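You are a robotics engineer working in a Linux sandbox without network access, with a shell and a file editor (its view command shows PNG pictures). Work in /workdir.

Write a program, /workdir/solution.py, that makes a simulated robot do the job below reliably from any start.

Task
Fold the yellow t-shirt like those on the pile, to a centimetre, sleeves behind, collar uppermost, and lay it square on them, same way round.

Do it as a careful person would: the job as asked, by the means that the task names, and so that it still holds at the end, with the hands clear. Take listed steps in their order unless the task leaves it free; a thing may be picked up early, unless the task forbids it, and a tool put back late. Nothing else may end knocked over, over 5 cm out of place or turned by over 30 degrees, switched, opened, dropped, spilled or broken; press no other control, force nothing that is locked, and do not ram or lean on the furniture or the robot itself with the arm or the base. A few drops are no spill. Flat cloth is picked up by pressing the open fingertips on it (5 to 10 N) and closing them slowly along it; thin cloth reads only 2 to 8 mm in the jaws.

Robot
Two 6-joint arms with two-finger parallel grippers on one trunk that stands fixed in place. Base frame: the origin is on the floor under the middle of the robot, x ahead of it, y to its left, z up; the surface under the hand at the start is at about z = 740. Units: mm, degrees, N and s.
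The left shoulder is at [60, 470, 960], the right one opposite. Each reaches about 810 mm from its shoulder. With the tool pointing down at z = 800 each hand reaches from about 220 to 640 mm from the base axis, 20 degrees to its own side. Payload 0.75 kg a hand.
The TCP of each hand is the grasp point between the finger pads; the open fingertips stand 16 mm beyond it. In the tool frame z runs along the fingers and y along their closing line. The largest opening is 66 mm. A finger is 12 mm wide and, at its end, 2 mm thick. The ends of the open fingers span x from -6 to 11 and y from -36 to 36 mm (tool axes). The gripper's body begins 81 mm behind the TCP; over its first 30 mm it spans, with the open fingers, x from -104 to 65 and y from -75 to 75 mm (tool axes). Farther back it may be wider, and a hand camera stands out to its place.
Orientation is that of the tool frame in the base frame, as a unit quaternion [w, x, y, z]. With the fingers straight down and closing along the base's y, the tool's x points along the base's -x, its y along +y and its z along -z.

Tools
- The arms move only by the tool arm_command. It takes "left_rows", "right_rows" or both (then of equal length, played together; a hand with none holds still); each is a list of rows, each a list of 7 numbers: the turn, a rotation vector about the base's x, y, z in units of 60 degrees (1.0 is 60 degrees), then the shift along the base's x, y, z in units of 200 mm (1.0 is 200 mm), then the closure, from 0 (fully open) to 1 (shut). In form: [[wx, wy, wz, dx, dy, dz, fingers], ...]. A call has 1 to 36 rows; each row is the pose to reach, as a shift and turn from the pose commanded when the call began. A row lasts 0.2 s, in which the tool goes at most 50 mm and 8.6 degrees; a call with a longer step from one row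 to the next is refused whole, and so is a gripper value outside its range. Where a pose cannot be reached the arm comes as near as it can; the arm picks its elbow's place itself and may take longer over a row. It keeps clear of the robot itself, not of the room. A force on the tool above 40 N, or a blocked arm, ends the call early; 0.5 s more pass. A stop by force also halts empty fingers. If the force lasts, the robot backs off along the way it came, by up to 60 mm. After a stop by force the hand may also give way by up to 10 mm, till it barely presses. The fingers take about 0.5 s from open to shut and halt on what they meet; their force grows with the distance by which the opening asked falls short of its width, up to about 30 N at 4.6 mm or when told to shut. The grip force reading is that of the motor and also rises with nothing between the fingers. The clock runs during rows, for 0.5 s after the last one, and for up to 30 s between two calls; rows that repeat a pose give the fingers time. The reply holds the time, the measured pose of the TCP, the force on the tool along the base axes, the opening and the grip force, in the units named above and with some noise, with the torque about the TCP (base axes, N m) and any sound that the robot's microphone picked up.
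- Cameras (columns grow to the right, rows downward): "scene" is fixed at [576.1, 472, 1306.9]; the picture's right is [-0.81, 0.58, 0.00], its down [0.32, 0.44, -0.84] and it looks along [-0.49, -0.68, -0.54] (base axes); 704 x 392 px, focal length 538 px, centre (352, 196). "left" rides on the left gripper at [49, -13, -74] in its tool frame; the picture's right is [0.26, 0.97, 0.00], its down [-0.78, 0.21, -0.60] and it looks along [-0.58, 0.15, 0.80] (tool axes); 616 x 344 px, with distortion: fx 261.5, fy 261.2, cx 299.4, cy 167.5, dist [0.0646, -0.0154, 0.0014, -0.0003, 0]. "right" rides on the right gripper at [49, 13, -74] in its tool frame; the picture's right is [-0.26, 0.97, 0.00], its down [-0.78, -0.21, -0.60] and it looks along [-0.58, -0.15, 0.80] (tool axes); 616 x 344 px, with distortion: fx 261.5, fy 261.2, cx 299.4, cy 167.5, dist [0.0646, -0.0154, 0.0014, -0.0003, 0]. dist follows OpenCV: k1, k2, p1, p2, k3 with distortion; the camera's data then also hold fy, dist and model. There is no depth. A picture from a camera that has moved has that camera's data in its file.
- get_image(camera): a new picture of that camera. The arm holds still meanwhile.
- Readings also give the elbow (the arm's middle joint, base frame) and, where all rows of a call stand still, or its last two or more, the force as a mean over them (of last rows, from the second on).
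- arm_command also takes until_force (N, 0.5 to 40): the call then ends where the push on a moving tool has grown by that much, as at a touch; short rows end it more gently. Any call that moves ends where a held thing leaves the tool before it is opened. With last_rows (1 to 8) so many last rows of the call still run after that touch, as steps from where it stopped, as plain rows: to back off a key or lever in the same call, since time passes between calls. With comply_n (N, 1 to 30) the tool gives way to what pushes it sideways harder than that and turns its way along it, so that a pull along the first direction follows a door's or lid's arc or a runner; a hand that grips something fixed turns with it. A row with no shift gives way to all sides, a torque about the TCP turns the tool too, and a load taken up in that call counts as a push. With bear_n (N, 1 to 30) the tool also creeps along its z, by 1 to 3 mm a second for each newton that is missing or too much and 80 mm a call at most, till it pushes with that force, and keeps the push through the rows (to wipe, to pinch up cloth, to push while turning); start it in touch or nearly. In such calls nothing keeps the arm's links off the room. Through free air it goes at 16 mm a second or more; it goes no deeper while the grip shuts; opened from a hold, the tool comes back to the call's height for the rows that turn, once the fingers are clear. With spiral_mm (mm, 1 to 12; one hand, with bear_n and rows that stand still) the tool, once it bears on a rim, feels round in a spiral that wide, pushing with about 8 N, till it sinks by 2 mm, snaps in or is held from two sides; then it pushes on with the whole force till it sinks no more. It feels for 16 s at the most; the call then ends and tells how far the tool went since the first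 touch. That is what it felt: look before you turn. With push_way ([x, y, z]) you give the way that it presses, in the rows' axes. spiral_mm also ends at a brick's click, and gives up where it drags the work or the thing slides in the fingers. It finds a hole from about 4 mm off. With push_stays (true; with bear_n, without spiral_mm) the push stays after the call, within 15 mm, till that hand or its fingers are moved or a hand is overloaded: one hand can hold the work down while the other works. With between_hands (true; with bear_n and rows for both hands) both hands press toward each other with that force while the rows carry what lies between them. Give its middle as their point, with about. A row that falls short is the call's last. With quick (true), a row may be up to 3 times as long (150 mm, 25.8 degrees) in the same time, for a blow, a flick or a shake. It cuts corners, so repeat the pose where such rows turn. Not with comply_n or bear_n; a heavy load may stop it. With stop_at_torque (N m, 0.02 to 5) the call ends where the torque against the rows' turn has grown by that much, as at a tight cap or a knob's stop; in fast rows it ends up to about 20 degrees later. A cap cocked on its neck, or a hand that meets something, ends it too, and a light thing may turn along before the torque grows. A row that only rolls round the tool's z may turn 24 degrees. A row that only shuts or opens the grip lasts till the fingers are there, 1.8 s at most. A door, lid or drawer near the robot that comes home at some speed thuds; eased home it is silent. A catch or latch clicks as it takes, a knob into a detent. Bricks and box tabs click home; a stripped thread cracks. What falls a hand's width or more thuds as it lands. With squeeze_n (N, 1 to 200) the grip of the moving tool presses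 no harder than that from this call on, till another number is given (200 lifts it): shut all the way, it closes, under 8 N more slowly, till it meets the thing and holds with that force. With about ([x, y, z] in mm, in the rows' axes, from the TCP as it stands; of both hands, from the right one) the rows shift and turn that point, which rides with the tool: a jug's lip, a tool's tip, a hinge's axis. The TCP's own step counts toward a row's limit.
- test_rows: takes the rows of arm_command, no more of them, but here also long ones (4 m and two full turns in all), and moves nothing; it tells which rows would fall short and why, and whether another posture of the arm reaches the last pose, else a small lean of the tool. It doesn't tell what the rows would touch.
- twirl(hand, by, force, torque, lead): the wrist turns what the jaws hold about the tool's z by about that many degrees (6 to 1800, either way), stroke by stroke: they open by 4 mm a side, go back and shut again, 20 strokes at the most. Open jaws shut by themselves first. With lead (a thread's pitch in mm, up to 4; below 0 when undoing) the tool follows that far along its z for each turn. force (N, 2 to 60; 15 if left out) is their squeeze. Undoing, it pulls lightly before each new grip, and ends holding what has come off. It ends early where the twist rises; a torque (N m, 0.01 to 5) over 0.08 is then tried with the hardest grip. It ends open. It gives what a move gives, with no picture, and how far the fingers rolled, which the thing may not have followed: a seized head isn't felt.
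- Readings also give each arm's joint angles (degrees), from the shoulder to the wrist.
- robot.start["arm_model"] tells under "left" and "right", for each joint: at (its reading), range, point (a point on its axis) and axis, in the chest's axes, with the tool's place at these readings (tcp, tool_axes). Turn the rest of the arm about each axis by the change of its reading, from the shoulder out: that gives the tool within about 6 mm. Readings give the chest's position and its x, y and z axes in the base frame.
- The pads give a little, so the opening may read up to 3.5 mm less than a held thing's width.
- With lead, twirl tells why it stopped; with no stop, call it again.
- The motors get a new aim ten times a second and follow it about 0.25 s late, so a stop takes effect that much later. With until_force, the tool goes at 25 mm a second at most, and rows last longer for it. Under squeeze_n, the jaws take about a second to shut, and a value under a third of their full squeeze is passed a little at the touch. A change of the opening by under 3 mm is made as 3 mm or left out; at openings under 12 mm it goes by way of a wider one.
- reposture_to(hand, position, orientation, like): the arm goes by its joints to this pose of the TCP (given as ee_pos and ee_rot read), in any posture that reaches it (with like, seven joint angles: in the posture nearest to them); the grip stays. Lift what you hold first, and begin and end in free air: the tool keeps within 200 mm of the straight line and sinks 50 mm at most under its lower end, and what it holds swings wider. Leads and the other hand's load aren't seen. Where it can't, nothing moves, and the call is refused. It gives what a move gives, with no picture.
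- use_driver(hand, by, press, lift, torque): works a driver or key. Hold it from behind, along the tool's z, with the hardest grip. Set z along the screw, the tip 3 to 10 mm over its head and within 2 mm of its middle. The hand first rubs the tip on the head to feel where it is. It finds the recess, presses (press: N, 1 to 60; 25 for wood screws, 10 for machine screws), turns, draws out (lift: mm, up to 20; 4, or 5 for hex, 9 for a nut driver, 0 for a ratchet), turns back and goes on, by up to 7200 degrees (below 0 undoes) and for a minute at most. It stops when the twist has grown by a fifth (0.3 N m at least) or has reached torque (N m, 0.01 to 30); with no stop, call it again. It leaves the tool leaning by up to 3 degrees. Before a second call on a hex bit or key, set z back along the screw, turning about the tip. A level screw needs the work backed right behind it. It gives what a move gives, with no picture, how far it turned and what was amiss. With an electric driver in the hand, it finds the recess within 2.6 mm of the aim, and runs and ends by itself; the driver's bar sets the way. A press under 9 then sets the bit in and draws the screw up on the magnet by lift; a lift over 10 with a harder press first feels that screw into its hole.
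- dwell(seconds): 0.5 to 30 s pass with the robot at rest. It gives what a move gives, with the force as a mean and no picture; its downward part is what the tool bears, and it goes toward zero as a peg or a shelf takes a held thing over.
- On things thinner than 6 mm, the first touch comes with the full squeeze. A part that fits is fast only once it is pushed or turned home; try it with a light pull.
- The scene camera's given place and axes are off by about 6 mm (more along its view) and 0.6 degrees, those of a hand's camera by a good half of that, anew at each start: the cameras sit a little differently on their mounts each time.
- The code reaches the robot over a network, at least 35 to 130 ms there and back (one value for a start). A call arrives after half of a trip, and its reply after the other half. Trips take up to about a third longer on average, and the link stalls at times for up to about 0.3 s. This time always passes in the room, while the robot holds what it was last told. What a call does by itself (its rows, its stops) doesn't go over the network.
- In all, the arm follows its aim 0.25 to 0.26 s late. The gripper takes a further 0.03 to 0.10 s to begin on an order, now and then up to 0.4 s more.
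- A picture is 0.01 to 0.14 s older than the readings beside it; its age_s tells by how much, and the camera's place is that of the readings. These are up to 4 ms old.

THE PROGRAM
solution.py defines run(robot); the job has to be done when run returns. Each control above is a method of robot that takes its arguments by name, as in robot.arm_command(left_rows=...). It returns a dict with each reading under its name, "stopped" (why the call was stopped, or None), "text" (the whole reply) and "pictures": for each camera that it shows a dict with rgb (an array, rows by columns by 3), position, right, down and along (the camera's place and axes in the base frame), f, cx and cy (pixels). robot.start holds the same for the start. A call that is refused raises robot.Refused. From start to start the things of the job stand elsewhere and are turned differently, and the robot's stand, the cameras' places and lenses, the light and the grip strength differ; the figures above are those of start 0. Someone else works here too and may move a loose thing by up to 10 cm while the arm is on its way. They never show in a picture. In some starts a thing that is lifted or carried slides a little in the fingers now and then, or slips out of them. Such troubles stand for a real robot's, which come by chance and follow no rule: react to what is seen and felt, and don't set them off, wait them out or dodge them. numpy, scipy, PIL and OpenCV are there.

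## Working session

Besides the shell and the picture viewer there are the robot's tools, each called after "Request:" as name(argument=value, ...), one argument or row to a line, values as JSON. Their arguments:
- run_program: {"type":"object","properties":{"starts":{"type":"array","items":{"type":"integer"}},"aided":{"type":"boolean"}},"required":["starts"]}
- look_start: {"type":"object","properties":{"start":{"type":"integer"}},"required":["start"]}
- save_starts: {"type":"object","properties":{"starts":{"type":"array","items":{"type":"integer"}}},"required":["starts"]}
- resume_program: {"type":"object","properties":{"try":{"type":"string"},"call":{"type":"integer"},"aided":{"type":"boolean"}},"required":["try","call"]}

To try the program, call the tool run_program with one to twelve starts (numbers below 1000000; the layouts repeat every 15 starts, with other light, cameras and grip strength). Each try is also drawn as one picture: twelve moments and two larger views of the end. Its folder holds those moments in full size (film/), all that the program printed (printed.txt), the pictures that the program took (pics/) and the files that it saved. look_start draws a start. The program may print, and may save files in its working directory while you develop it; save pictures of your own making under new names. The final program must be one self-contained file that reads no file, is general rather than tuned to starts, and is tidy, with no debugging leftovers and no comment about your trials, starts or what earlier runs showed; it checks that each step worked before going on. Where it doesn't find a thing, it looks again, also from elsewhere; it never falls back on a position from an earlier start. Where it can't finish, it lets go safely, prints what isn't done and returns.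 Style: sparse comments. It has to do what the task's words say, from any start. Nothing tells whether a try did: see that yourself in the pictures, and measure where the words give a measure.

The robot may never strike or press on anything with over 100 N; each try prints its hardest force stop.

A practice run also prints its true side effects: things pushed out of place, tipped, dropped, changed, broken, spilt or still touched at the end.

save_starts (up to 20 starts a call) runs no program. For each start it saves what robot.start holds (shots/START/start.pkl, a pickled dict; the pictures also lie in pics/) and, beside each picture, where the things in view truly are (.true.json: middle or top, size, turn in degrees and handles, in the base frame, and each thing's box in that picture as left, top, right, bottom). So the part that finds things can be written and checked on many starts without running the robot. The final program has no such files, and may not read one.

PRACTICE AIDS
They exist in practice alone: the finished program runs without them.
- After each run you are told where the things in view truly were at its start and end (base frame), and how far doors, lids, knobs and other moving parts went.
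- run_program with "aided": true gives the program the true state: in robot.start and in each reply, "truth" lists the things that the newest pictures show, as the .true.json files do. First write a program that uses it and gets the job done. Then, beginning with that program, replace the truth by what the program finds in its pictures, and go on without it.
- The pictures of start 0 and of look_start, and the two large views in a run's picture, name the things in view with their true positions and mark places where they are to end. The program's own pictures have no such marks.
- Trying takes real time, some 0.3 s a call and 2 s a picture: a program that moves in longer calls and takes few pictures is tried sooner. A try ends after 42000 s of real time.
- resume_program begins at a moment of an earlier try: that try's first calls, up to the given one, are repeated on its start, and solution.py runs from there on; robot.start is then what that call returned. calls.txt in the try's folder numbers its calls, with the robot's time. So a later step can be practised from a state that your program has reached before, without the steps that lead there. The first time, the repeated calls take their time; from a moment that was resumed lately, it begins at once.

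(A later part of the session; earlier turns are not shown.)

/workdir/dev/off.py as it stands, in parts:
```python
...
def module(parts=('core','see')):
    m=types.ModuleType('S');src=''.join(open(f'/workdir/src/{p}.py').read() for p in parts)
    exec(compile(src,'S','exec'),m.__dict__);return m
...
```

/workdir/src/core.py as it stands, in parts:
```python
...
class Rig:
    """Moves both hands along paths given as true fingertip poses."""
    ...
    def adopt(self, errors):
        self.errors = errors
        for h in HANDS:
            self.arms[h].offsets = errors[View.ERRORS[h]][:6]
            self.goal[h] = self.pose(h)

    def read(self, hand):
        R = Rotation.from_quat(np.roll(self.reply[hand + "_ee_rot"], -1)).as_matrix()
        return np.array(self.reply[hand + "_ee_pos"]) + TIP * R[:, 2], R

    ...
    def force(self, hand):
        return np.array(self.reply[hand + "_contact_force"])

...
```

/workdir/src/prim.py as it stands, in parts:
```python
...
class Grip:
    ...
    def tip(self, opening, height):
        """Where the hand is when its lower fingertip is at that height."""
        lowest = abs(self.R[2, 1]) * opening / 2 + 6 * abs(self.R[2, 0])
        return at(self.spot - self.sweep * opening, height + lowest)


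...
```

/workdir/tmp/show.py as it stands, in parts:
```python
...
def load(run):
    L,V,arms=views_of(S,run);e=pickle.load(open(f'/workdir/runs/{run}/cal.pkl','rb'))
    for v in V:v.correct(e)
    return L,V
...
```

View /workdir/tmp/a.png

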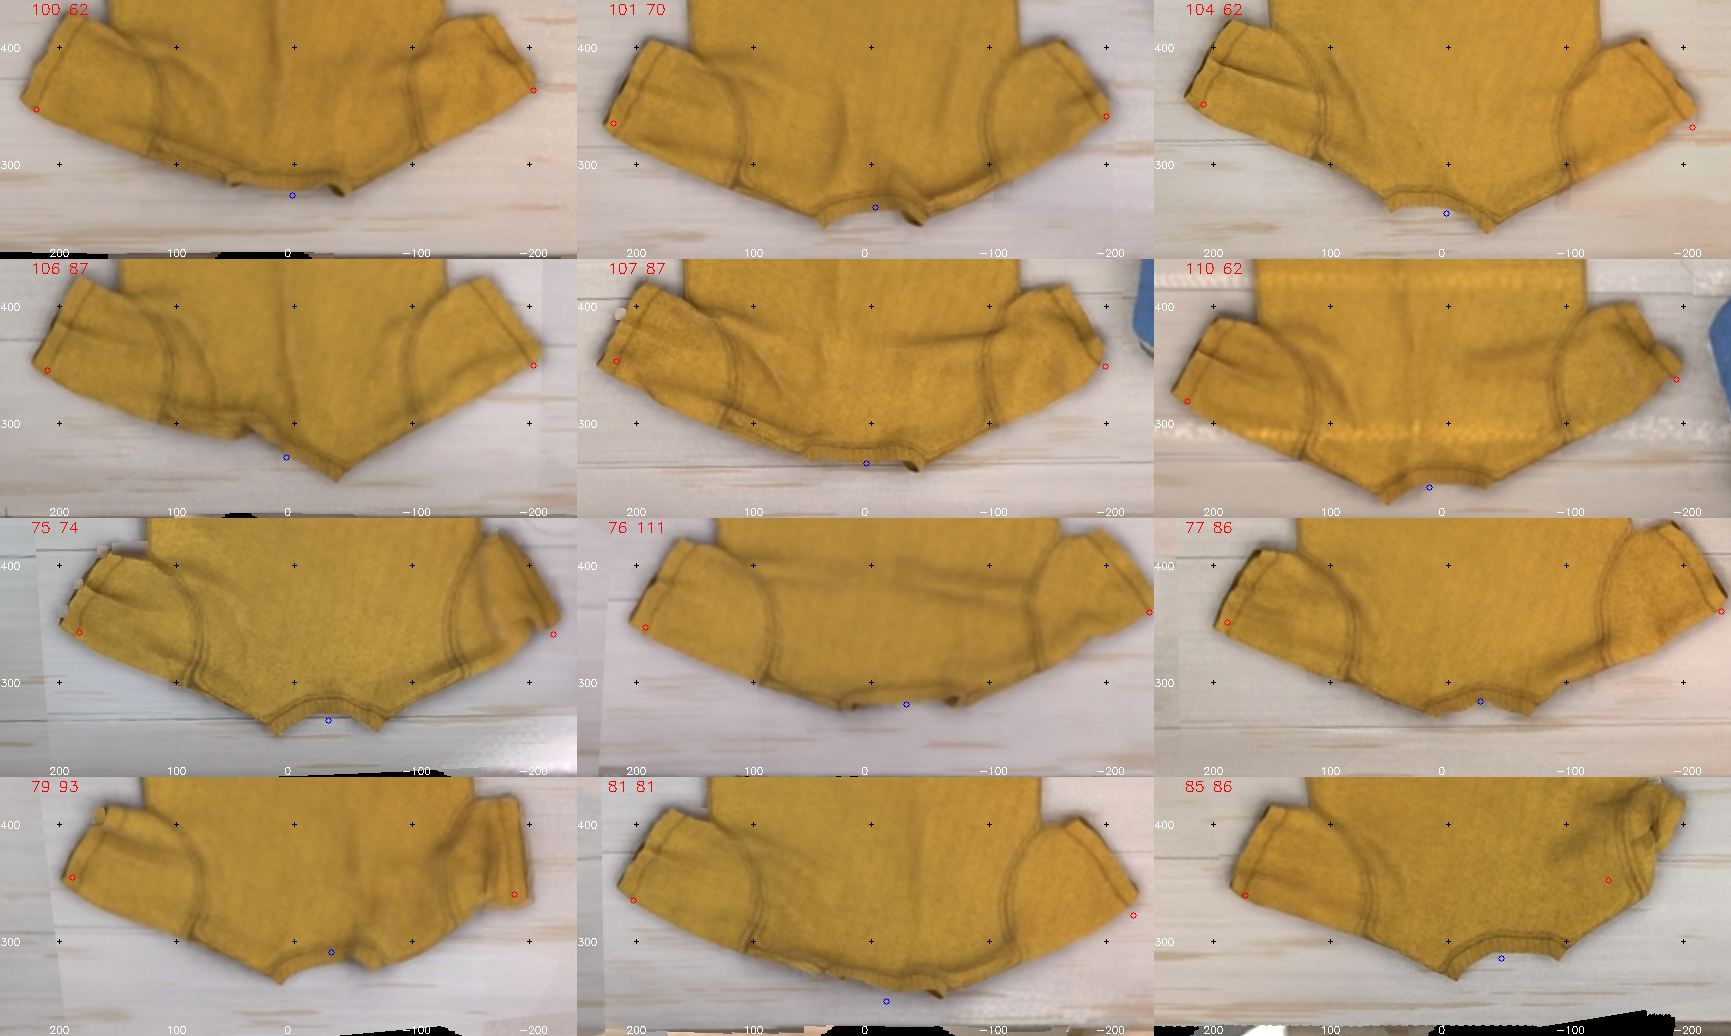

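```bash
cd /workdir && cat tmp/tz.py | head -20; python tmp/tz.py 025_start105 148 149 150 156 157; python tmp/tz.py 025_start108 195 196 197; grep -E -A8 '^push' runs/025_start105/notes.txt | grep -vE 'get_image' | cut -c1-170 | head -34; grep -E -A8 '^push' runs/025_start108/notes.txt | cut -c1-170 | tail -28
```

```text
import sys,pickle;sys.path.insert(0,'/workdir/dev')
from off import *
S=module(('core','see'))
run=sys.argv[1];L=pickle.load(open(f'/workdir/runs/{run}/log.pkl','rb'));e=pickle.load(open(f'/workdir/runs/{run}/cal.pkl','rb'))
rig=S.Rig(types.SimpleNamespace(start=L[0]));rig.adopt(e);print(e[:6].round(1),e[12:18].round(1))
for n in map(int,sys.argv[2:]):
    rig.reply=L[n];print(n,*[(h[0],(rig.tip(h)-[0,0,740]).round().astype(int).tolist(),np.round(rig.force(h)).astype(int).tolist()) for h in S.HANDS if h+'_rows' in L[n]['args']])
[ 1.1 -0.1 -0.1 -1.5  0.  -4. ] [ 1.1 -0.6 -0.5 -2.1 -1.4  2.1]
148 ('r', [332, -485, 10], [1, -1, 2])
149 ('r', [333, -474, 8], [0, 1, 0])
150 ('l', [332, 378, 297], [-3, 1, 0]) ('r', [333, -476, 153], [0, 0, -3])
156 ('r', [337, -490, 27], [2, -1, 3])
157 ('r', [357, -346, 8], [-12, -10, 16])
[-0.7  0.5 -0.5  1.3 -1.9  3.2] [-1.6 -0.2 -0.5  3.4  0.2  0.2]
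195 ('r', [279, -257, 6], [0, 0, 2])
196 ('r', [307, -263, 4], [-6, -3, 6])
197 ('l', [330, 379, 307], [-4, 2, -4]) ('r', [305, -265, 152], [0, 0, -4])
push right (333-458.9j) (359.7-336.7j) 92.9 (335-249j) 8.1
[147] t=267.9 r=8 rows=11 | l [ 332  379 1037] F[ 5 -2  2] o66.0 | r [ 321 -492  862] F[ 0 -1  2] o0.0
[148] t=269.2 r=3 rows=3 | r [ 326 -482  749] F[ 1 -1  2] o0.0
[149] t=271.3 r=5 rows=15 | r [ 327 -471  747] F[0 1 0] o0.0
   STOPPED stopped in row 8 (right hand): the force on the tool passed its limit at 40 N (the readings are from after the stop); the commanded pose is now the measured on
[150] t=273.5 r=5 rows=7 | l [ 332  378 1036] F[-3  1  0] o32.9 | r [ 328 -472  892] F[ 0  0 -3] o32.9
[151] t=276.2 r=7 rows=10 | l [ 332  378 1036] F[ 3 -1  1] o32.9 | r [ 281 -297 1107] F[-4 -3 -3] o66.0
pile seen [ 337. -371.] -2 1.5 0.7
   pile [(333, -369, -3), (334, -365, -2), (328, -370, -4)]
--
push right (332.9-459.7j) (359.9-337.6j) 92.7 (335.5-249.8j) 8.0
[155] t=281.7 r=8 rows=10 | l [ 332  378 1036] F[ 2 -1  0] o32.9 | r [ 331 -499  882] F[ 1 -1  2] o0.0
[156] t=283.0 r=3 rows=3 | r [ 331 -487  766] F[ 2 -1  3] o0.0
[157] t=286.6 r=19 rows=15 | r [ 351 -347  747] F[-12 -10  16] o0.0
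[158] t=288.0 r=5 rows=4 | r [ 351 -371  871] F[ 0  0 -4] o0.0
[159] t=290.6 r=7 rows=10 | l [ 331  378 1036] F[2 0 0] o32.9 | r [ 281 -299 1109] F[-5 -4 -4] o65.8
pile seen [ 334. -256.] 13 1.2 1.0
   pile [(330, -254, 13), (330, -248, 14), (327, -254, 11)]
SHIFTED -12
--
push right (358.4-163.4j) (321.4-282.8j) 278.2 (337.9-370.2j) 3.6
[185] t=334.3 r=12 rows=26 | l [ 331  377 1035] F[ 1 -1 -1] o32.9 | r [ 350 -140  871] F[-5 -7  0] o0.0
[186] t=335.6 r=2 rows=3 | r [ 346 -143  760] F[1 2 3] o0.0
[187] t=339.2 r=42 rows=15 | r [ 316 -294  745] F[4 5 5] o0.0
[188] t=340.6 r=13 rows=4 | r [ 309 -261  867] F[ 1  0 -5] o0.0
[189] t=344.4 r=9 rows=16 | l [ 331  377 1036] F[ 1 -1  0] o32.9 | r [ 272 -394 1110] F[-1 -1  0] o66.0
pile seen [ 334. -380.] 6 6.0 0.9
   pile [(329, -376, 5), (330, -371, 6), (329, -370, 4)]
SHIFTED -4
pile seen [ 408. -321.] 0 3.6 0.79
   pile [(418, -305, -5), (422, -304, -5), (415, -302, -6)]
push right (308.4-261.1j) (331.9-252.5j) -4.9 (420.7-321.8j) -10.1
[194] t=354.5 r=6 rows=10 | l [ 320  381 1045] F[3 0 2] o32.8 | r [ 259 -256  860] F[1 0 4] o0.0
[195] t=355.7 r=2 rows=3 | r [ 274 -253  745] F[0 0 2] o0.0
[196] t=357.9 r=15 rows=8 | r [ 302 -259  743] F[-6 -3  6] o0.0
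   STOPPED stopped in row 8 (right hand): the force on the tool passed its limit at 48 N (the readings are from after the stop); the commanded pose is now the measured on
[197] t=360.1 r=38 rows=7 | l [ 320  381 1047] F[-4  2 -4] o32.8 | r [ 306 -264  892] F[ 0  0 -4] o33.1
[198] t=362.6 r=6 rows=9 | l [ 321  380 1047] F[ 2 -1  3] o32.8 | r [ 359 -346 1107] F[-7 -2 -5] o65.9
pile seen [ 410. -323.] -1 4.1 0.9
   pile [(418, -305, -5), (422, -304, -5), (415, -302, -6)]
push right (311.1-261j) (334.8-252.8j) -6.1 (422.1-324j) -11.3
[200] t=365.8 r=6 rows=10 | l [ 321  380 1046] F[ 1 -1  3] o32.8 | r [ 273 -252  885] F[1 1 4] o0.0
[201] t=367.0 r=3 rows=3 | r [ 281 -252  770] F[0 2 2] o0.0
[202] t=369.2 r=23 rows=8 | r [ 320 -253  744] F[-18 -12  20] o0.0
[203] t=370.7 r=21 rows=4 | r [ 299 -253  870] F[ 0 -1 -5] o0.0
[204] t=373.3 r=6 rows=10 | l [ 320  381 1045] F[ 1 -1  1] o32.8 | r [ 360 -348 1108] F[-7 -3 -4] o65.9
pile seen [ 412. -322.] -3 3.7 0.9
   pile [(418, -305, -5), (422, -304, -5), (415, -302, -6)]
push right (347.8-408.9j) (336.4-386.7j) 82.6 (413.3-311j) -12.0
[206] t=376.5 r=6 rows=10 | l [ 320  381 1045] F[1 0 0] o32.8 | r [ 336 -447  878] F[1 0 3] o0.0
[207] t=377.8 r=3 rows=3 | r [ 336 -435  766] F[ 1 -1  3] o0.0
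[208] t=380.0 r=20 rows=8 | r [ 329 -387  742] F[ 3 -4  3] o0.0
[209] t=381.5 r=22 rows=4 | r [ 318 -421  865] F[-1  0 -4] o0.0
[210] t=384.2 r=5 rows=10 | l [ 320  381 1045] F[1 0 0] o32.8 | r [ 353 -338 1108] F[-7 -4 -5] o65.9
pile seen [ 410. -317.] -7 3.3 0.86
   pile [(419, -302, -8), (422, -304, -5), (415, -302, -6)]
SHIFTED -5
```

```bash
cd /workdir && cat > tmp/drift.py <<'EOF'
import sys,pickle,re;sys.path.insert(0,'/workdir/dev')
from off import *
S=module(('core','see'))
for run in sys.argv[1:]:
    L=pickle.load(open(f'/workdir/runs/{run}/log.pkl','rb'));out=[]
    for d in L[1:]:
        if d['tag']=='arm_command':
            x=[l for l in d['text'].split('\n') if l and not (l.startswith(("left_", "right_", "chest", "t:")) or "joints allow" in l or "stops so far" in l)]
            if x: out.append((d['n'],x[0][:150]))
    print(run,*out,sep='\n   ')
EOF
python tmp/drift.py 025_start105 025_start108 025_start103 025_start109 025_start106| cut -c1-190; grep -B14 -m1 -E '^push' runs/025_start105/notes.txt | cut -c1-150
```

```text
025_start105
   (127, 'right hand out of reach, approached as far as the arm can: row 3 (row 3: joint 2 at its end (1 is at the shoulder); short by 12.0 mm and 2.0 degrees)')
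   (128, 'right hand out of reach, approached as far as the arm can: row 1 (row 1: joint 2 at its end (1 is at the shoulder); short by 21.0 mm and 4.0 degrees)')
   (129, 'right hand out of reach, approached as far as the arm can: row 1 (row 1: joint 2 at its end (1 is at the shoulder); short by 21.0 mm and 4.0 degrees)')
   (130, 'right hand out of reach, approached as far as the arm can: row 1 (row 1: joint 2 at its end (1 is at the shoulder); short by 25.0 mm and 3.0 degrees)')
   (131, 'right hand out of reach, approached as far as the arm can: row 1 (row 1: joint 2 at its end (1 is at the shoulder); short by 23.0 mm and 6.0 degrees)')
   (132, 'right hand out of reach, approached as far as the arm can: row 1 (row 1: joint 2 at its end (1 is at the shoulder); short by 29.0 mm and 3.0 degrees)')
   (133, 'right hand out of reach, approached as far as the arm can: row 1 (row 1: joint 2 at its end (1 is at the shoulder); short by 23.0 mm and 5.0 degrees)')
   (134, 'right hand out of reach, approached as far as the arm can: row 1 (row 1: joint 2 at its end (1 is at the shoulder); short by 23.0 mm and 4.0 degrees)')
   (135, 'right hand out of reach, approached as far as the arm can: row 1 (row 1: joint 2 at its end (1 is at the shoulder); short by 19.0 mm and 6.0 degrees)')
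   (149, 'stopped in row 8 (right hand): the force on the tool passed its limit at 40 N (the readings are from after the stop); the commanded pose is now the me')
025_start108
   (134, 'right hand out of reach, approached as far as the arm can: row 2 (row 2: joint 2 at its end (1 is at the shoulder); short by 4.0 mm and 0.0 degrees)')
   (135, 'right hand out of reach, approached as far as the arm can: row 1 (row 1: joint 2 at its end (1 is at the shoulder); short by 21.0 mm and 3.0 degrees)')
   (136, 'right hand out of reach, approached as far as the arm can: row 1 (row 1: joint 2 at its end (1 is at the shoulder); short by 19.0 mm and 2.0 degrees)')
   (137, 'right hand out of reach, approached as far as the arm can: row 1 (row 1: joint 2 at its end (1 is at the shoulder); short by 22.0 mm and 2.0 degrees)')
   (138, 'right hand out of reach, approached as far as the arm can: row 1 (row 1: joint 2 at its end (1 is at the shoulder); short by 24.0 mm and 4.0 degrees)')
   (139, 'right hand out of reach, approached as far as the arm can: row 1 (row 1: joint 2 at its end (1 is at the shoulder); short by 24.0 mm and 2.0 degrees)')
   (140, 'right hand out of reach, approached as far as the arm can: row 1 (row 1: joint 2 at its end (1 is at the shoulder); short by 20.0 mm and 6.0 degrees)')
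   (141, 'right hand out of reach, approached as far as the arm can: row 1 (row 1: joint 2 at its end (1 is at the shoulder); short by 21.0 mm and 3.0 degrees)')
   (142, 'right hand out of reach, approached as far as the arm can: row 1 (row 1: joint 2 at its end (1 is at the shoulder); short by 8.0 mm and 3.0 degrees)')
   (196, 'stopped in row 8 (right hand): the force on the tool passed its limit at 48 N (the readings are from after the stop); the commanded pose is now the me')
025_start103
   (134, "right hand out of reach, approached as far as the arm can: row 2 (row 2: the arm can't take that pose from this posture; short by 4.0 mm and 2.0 degre")
   (136, "right hand out of reach, approached as far as the arm can: row 3 (row 3: the arm can't take that pose from this posture; short by 10.0 mm and 7.0 degr")
   (137, 'right hand out of reach, approached as far as the arm can: row 4 (row 4: joint 2 at its end (1 is at the shoulder); short by 10.0 mm and 8.0 degrees)')
   (138, 'right hand out of reach, approached as far as the arm can: row 1 (row 1: joint 2 at its end (1 is at the shoulder); short by 19.0 mm and 6.0 degrees)')
   (139, "right hand out of reach, approached as far as the arm can: row 1 (row 1: the arm can't take that pose from this posture; short by 11.0 mm and 5.0 degr")
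   (140, "right hand out of reach, approached as far as the arm can: row 1 (row 1: the arm can't take that pose from this posture; short by 12.0 mm and 4.0 degr")
   (141, "right hand out of reach, approached as far as the arm can: row 1 (row 1: the arm can't take that pose from this posture; short by 10.0 mm and 5.0 degr")
   (142, "right hand out of reach, approached as far as the arm can: row 3 (row 3: the arm can't take that pose from this posture; short by 6.0 mm and 2.0 degre")
   (143, "right hand out of reach, approached as far as the arm can: row 1 (row 1: the arm can't take that pose from this posture; short by 17.0 mm and 4.0 degr")
025_start109
   (116, 'right hand out of reach, approached as far as the arm can: row 5 (row 5: joint 2 at its end (1 is at the shoulder); short by 4.0 mm and 2.0 degrees)')
   (117, 'right hand out of reach, approached as far as the arm can: row 1 (row 1: joint 2 at its end (1 is at the shoulder); short by 19.0 mm and 7.0 degrees)')
   (118, 'right hand out of reach, approached as far as the arm can: row 2 (row 2: joint 2 at its end (1 is at the shoulder); short by 7.0 mm and 2.0 degrees)')
   (119, "right hand out of reach, approached as far as the arm can: row 1 (row 1: the arm can't take that pose from this posture; short by 29.0 mm and 7.0 degr")
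   (120, 'right hand out of reach, approached as far as the arm can: row 1 (row 1: joint 2 at its end (1 is at the shoulder); short by 14.0 mm and 5.0 degrees)')
   (121, "right hand out of reach, approached as far as the arm can: row 3 (row 3: the arm can't take that pose from this posture; short by 6.0 mm and 1.0 degre")
   (122, "right hand out of reach, approached as far as the arm can: row 1 (row 1: the arm can't take that pose from this posture; short by 42.0 mm and 6.0 degr")
   (131, "right hand out of reach, approached as far as the arm can: row 3 (row 3: the arm can't take that pose from this posture; short by 23.0 mm and 5.0 degr")
   (133, 'right hand out of reach, approached as far as the arm can: row 1 (row 1: joint 2 at its end (1 is at the shoulder); short by 30.0 mm and 2.0 degrees)')
   (134, 'right hand out of reach, approached as far as the arm can: row 1 (row 1: joint 2 at its end (1 is at the shoulder); short by 44.0 mm and 5.0 degrees)')
   (135, 'right hand out of reach, approached as far as the arm can: row 1 (row 1: joint 2 at its end (1 is at the shoulder); short by 24.0 mm and 2.0 degrees)')
   (136, 'right hand out of reach, approached as far as the arm can: row 1 (row 1: joint 2 at its end (1 is at the shoulder); short by 23.0 mm and 2.0 degrees)')
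   (137, 'right hand out of reach, approached as far as the arm can: row 1 (row 1: joint 2 at its end (1 is at the shoulder); short by 24.0 mm and 2.0 degrees)')
   (138, 'right hand out of reach, approached as far as the arm can: row 1 (row 1: joint 2 at its end (1 is at the shoulder); short by 44.0 mm and 5.0 degrees)')
   (139, 'right hand out of reach, approached as far as the arm can: row 1 (row 1: joint 2 at its end (1 is at the shoulder); short by 42.0 mm and 4.0 degrees)')
   (140, 'right hand out of reach, approached as far as the arm can: row 1 (row 1: joint 2 at its end (1 is at the shoulder); short by 31.0 mm and 2.0 degrees)')
   (141, 'right hand out of reach, approached as far as the arm can: row 1 (row 1: joint 2 at its end (1 is at the shoulder); short by 24.0 mm and 3.0 degrees)')
   (142, 'right hand out of reach, approached as far as the arm can: row 1 (row 1: joint 2 at its end (1 is at the shoulder); short by 42.0 mm and 6.0 degrees)')
   (143, 'right hand out of reach, approached as far as the arm can: row 1 (row 1: joint 2 at its end (1 is at the shoulder); short by 22.0 mm and 7.0 degrees)')
   (144, 'right hand out of reach, approached as far as the arm can: row 1 (row 1: joint 2 at its end (1 is at the shoulder); short by 6.0 mm and 2.0 degrees)')
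   (145, 'right hand out of reach, approached as far as the arm can: row 1 (row 1: joint 2 at its end (1 is at the shoulder); short by 7.0 mm and 1.0 degrees)')
   (146, 'right hand out of reach, approached as far as the arm can: row 1 (row 1: joint 2 at its end (1 is at the shoulder); short by 6.0 mm and 1.0 degrees)')
   (147, "right hand out of reach, approached as far as the arm can: row 3 (row 3: the arm can't take that pose from this posture; short by 23.0 mm and 5.0 degr")
   (150, 'stopped in row 3 (right hand): the force on the tool passed its limit at 54 N (the readings are from after the stop); the commanded pose is now the me')
025_start106
   (140, "right hand out of reach, approached as far as the arm can: row 4 (row 4: the arm can't take that pose from this posture; short by 2.0 mm and 5.0 degre")
   (141, "right hand out of reach, approached as far as the arm can: row 1 (row 1: the arm can't take that pose from this posture; short by 6.0 mm and 5.0 degre")
   (143, "right hand out of reach, approached as far as the arm can: row 2 (row 2: the arm can't take that pose from this posture; short by 3.0 mm and 6.0 degre")
   (144, "right hand out of reach, approached as far as the arm can: row 1 (row 1: the arm can't take that pose from this posture; short by 8.0 mm and 6.0 degre")
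   (145, "right hand out of reach, approached as far as the arm can: row 1 (row 1: the arm can't take that pose from this posture; short by 10.0 mm and 5.0 degr")
   !! right hand out of reach, approached as far as the arm can: row 1 (row 1: joint 2 at its end (1 is at the shoulder); short by 23.0 mm and 4.0 deg
[135] t=246.9 r=35 rows=2 | l [618  83 746] F[ 9 -4  2] o2.3 | r [643  -9 751] F[ 2 -1 11] o3.2
   !! right hand out of reach, approached as far as the arm can: row 1 (row 1: joint 2 at its end (1 is at the shoulder); short by 19.0 mm and 6.0 deg
[136] t=248.0 r=29 rows=2 | l [609  82 747] F[ 8 -5 -4] o2.3 | r [631  -4 747] F[-7 -5  7] o3.2
[137] t=252.4 r=119 rows=18 | l [341  42 807] F[0 0 2] o2.3 | r [346 -36 782] F[-6 -6  2] o2.8
[138] t=254.8 r=81 rows=8 | l [310  57 841] F[ 0 -1 -5] o26.5 | r [330 -56 821] F[-1  0 -4] o26.5
[139] t=257.5 r=16 rows=10 | l [ 353  195 1071] F[ 7 -7  3] o66.0 | r [ 397 -177 1040] F[9 8 3] o66.0
[142] t=260.7 r=7 rows=12 | l [ 214  -15 1037] F[-3 12 -6] o66.0 | r [ 352 -319 1045] F[8 3 3] o66.0
   truth {'corners': [[463, -80, 778], [458, 86, 757], [275, 61, 746], [289, -84, 750]], 'top_z': 796, 'own_corners': [[320, 7, 760], [360, -19, 758],
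packet [384.   2.] L 198 W 156 [106.   95.5  98.5] [91. 98. 93.] [75.5 79.5 79.  77.  81. ] [72.  73.5 80.  80.5 84. ]
packet [384.   2.] L 198 W 156 [106.   95.5  98.5] [91. 98. 93.] [75.5 79.5 79.  77.  81. ] [72.  73.5 80.  80.5 84. ]
[145] t=264.2 r=8 rows=10 | l [ 332  378 1038] F[ 6 -2  3] o66.0 | r [ 262 -385 1090] F[6 2 3] o66.0
pile seen [ 337. -369.] -2 1.3 1.0
   pile [(333, -369, -3), (334, -365, -2), (328, -370, -4)]
push right (333-458.9j) (359.7-336.7j) 92.9 (335-249j) 8.1
```

```bash
cd /workdir && cat > tmp/ps.py <<'EOF'
import sys,pickle,re,glob,os;sys.path.insert(0,'/workdir/dev')
from off import *
S=module(('core','see'))
for run in sorted(glob.glob(f'/workdir/runs/{sys.argv[1]}_*')):
    L=pickle.load(open(run+'/log.pkl','rb'));e=pickle.load(open(run+'/cal.pkl','rb'))
    rig=S.Rig(types.SimpleNamespace(start=L[0]));rig.adopt(e);T=open(run+'/notes.txt').read().split('\n');out=[]
    for i,l in enumerate(T):
        if l.startswith('push'):
            h=l.split()[1];ns=[int(m.group(1)) for m in (re.match(r'\[(\d+)\]',x) for x in T[i+1:i+9]) if m]
            n=[k for k in ns if len(L[k]['args'])==1];rig.reply=L[n[0]];z0=rig.tip(h)[2]-740;rig.reply=L[n[1]]
            P=[x for x in T[i:i+14] if x.startswith('   pile')];P=eval(P[0][8:]) if P else []
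            d=int(np.hypot(P[0][0]-P[-1][0],P[0][1]-P[-1][1])) if P else -1
            out.append(f'{h[0]} z{z0:.0f}>{rig.tip(h)[2]-740:.0f} F{rig.force(h)[2]:.0f} d{d}')
    print(os.path.basename(run)[9:],' | '.join(out))
EOF
python tmp/ps.py 025
```

```text
100 r z7>2 F3 d3 | r z5>3 F0 d2 | r z7>3 F1 d3 | r z8>3 F3 d4 | r z5>7 F2 d7 | r z5>3 F3 d7 | r z4>3 F2 d6
101 r z31>4 F3 d7 | r z31>2 F2 d4 | r z31>2 F0 d1 | r z29>2 F1 d1
102 r z31>-0 F-4 d5 | r z34>5 F2 d3
103 r z32>4 F4 d9 | r z21>2 F2 d6
104 r z30>5 F1 d4 | r z29>5 F2 d4 | r z27>5 F-4 d4
105 r z10>8 F0 d5 | r z27>8 F16 d3 | r z25>8 F5 d6
106 r z31>3 F-1 d5 | r z31>2 F0 d4 | r z2>1 F1 d3 | r z3>2 F1 d12 | r z4>4 F2 d12 | r z4>1 F1 d10
107 r z34>-2 F-1 d6 | r z33>-2 F-3 d6 | r z37>3 F3 d6 | r z34>10 F3 d9 | r z35>-2 F0 d8
108 r z30>5 F5 d5 | r z6>5 F14 d1 | r z5>5 F6 d2 | r z4>5 F8 d4 | r z6>4 F6 d4 | r z30>5 F20 d4 | r z30>5 F3 d4
109 
110 r z35>5 F3 d4 | r z31>4 F1 d7 | r z31>4 F-5 d7 | r z32>4 F0 d4
111 r z30>6 F6 d7 | r z31>7 F3 d2 | r z30>6 F6 d4 | r z31>5 F4 d5
```

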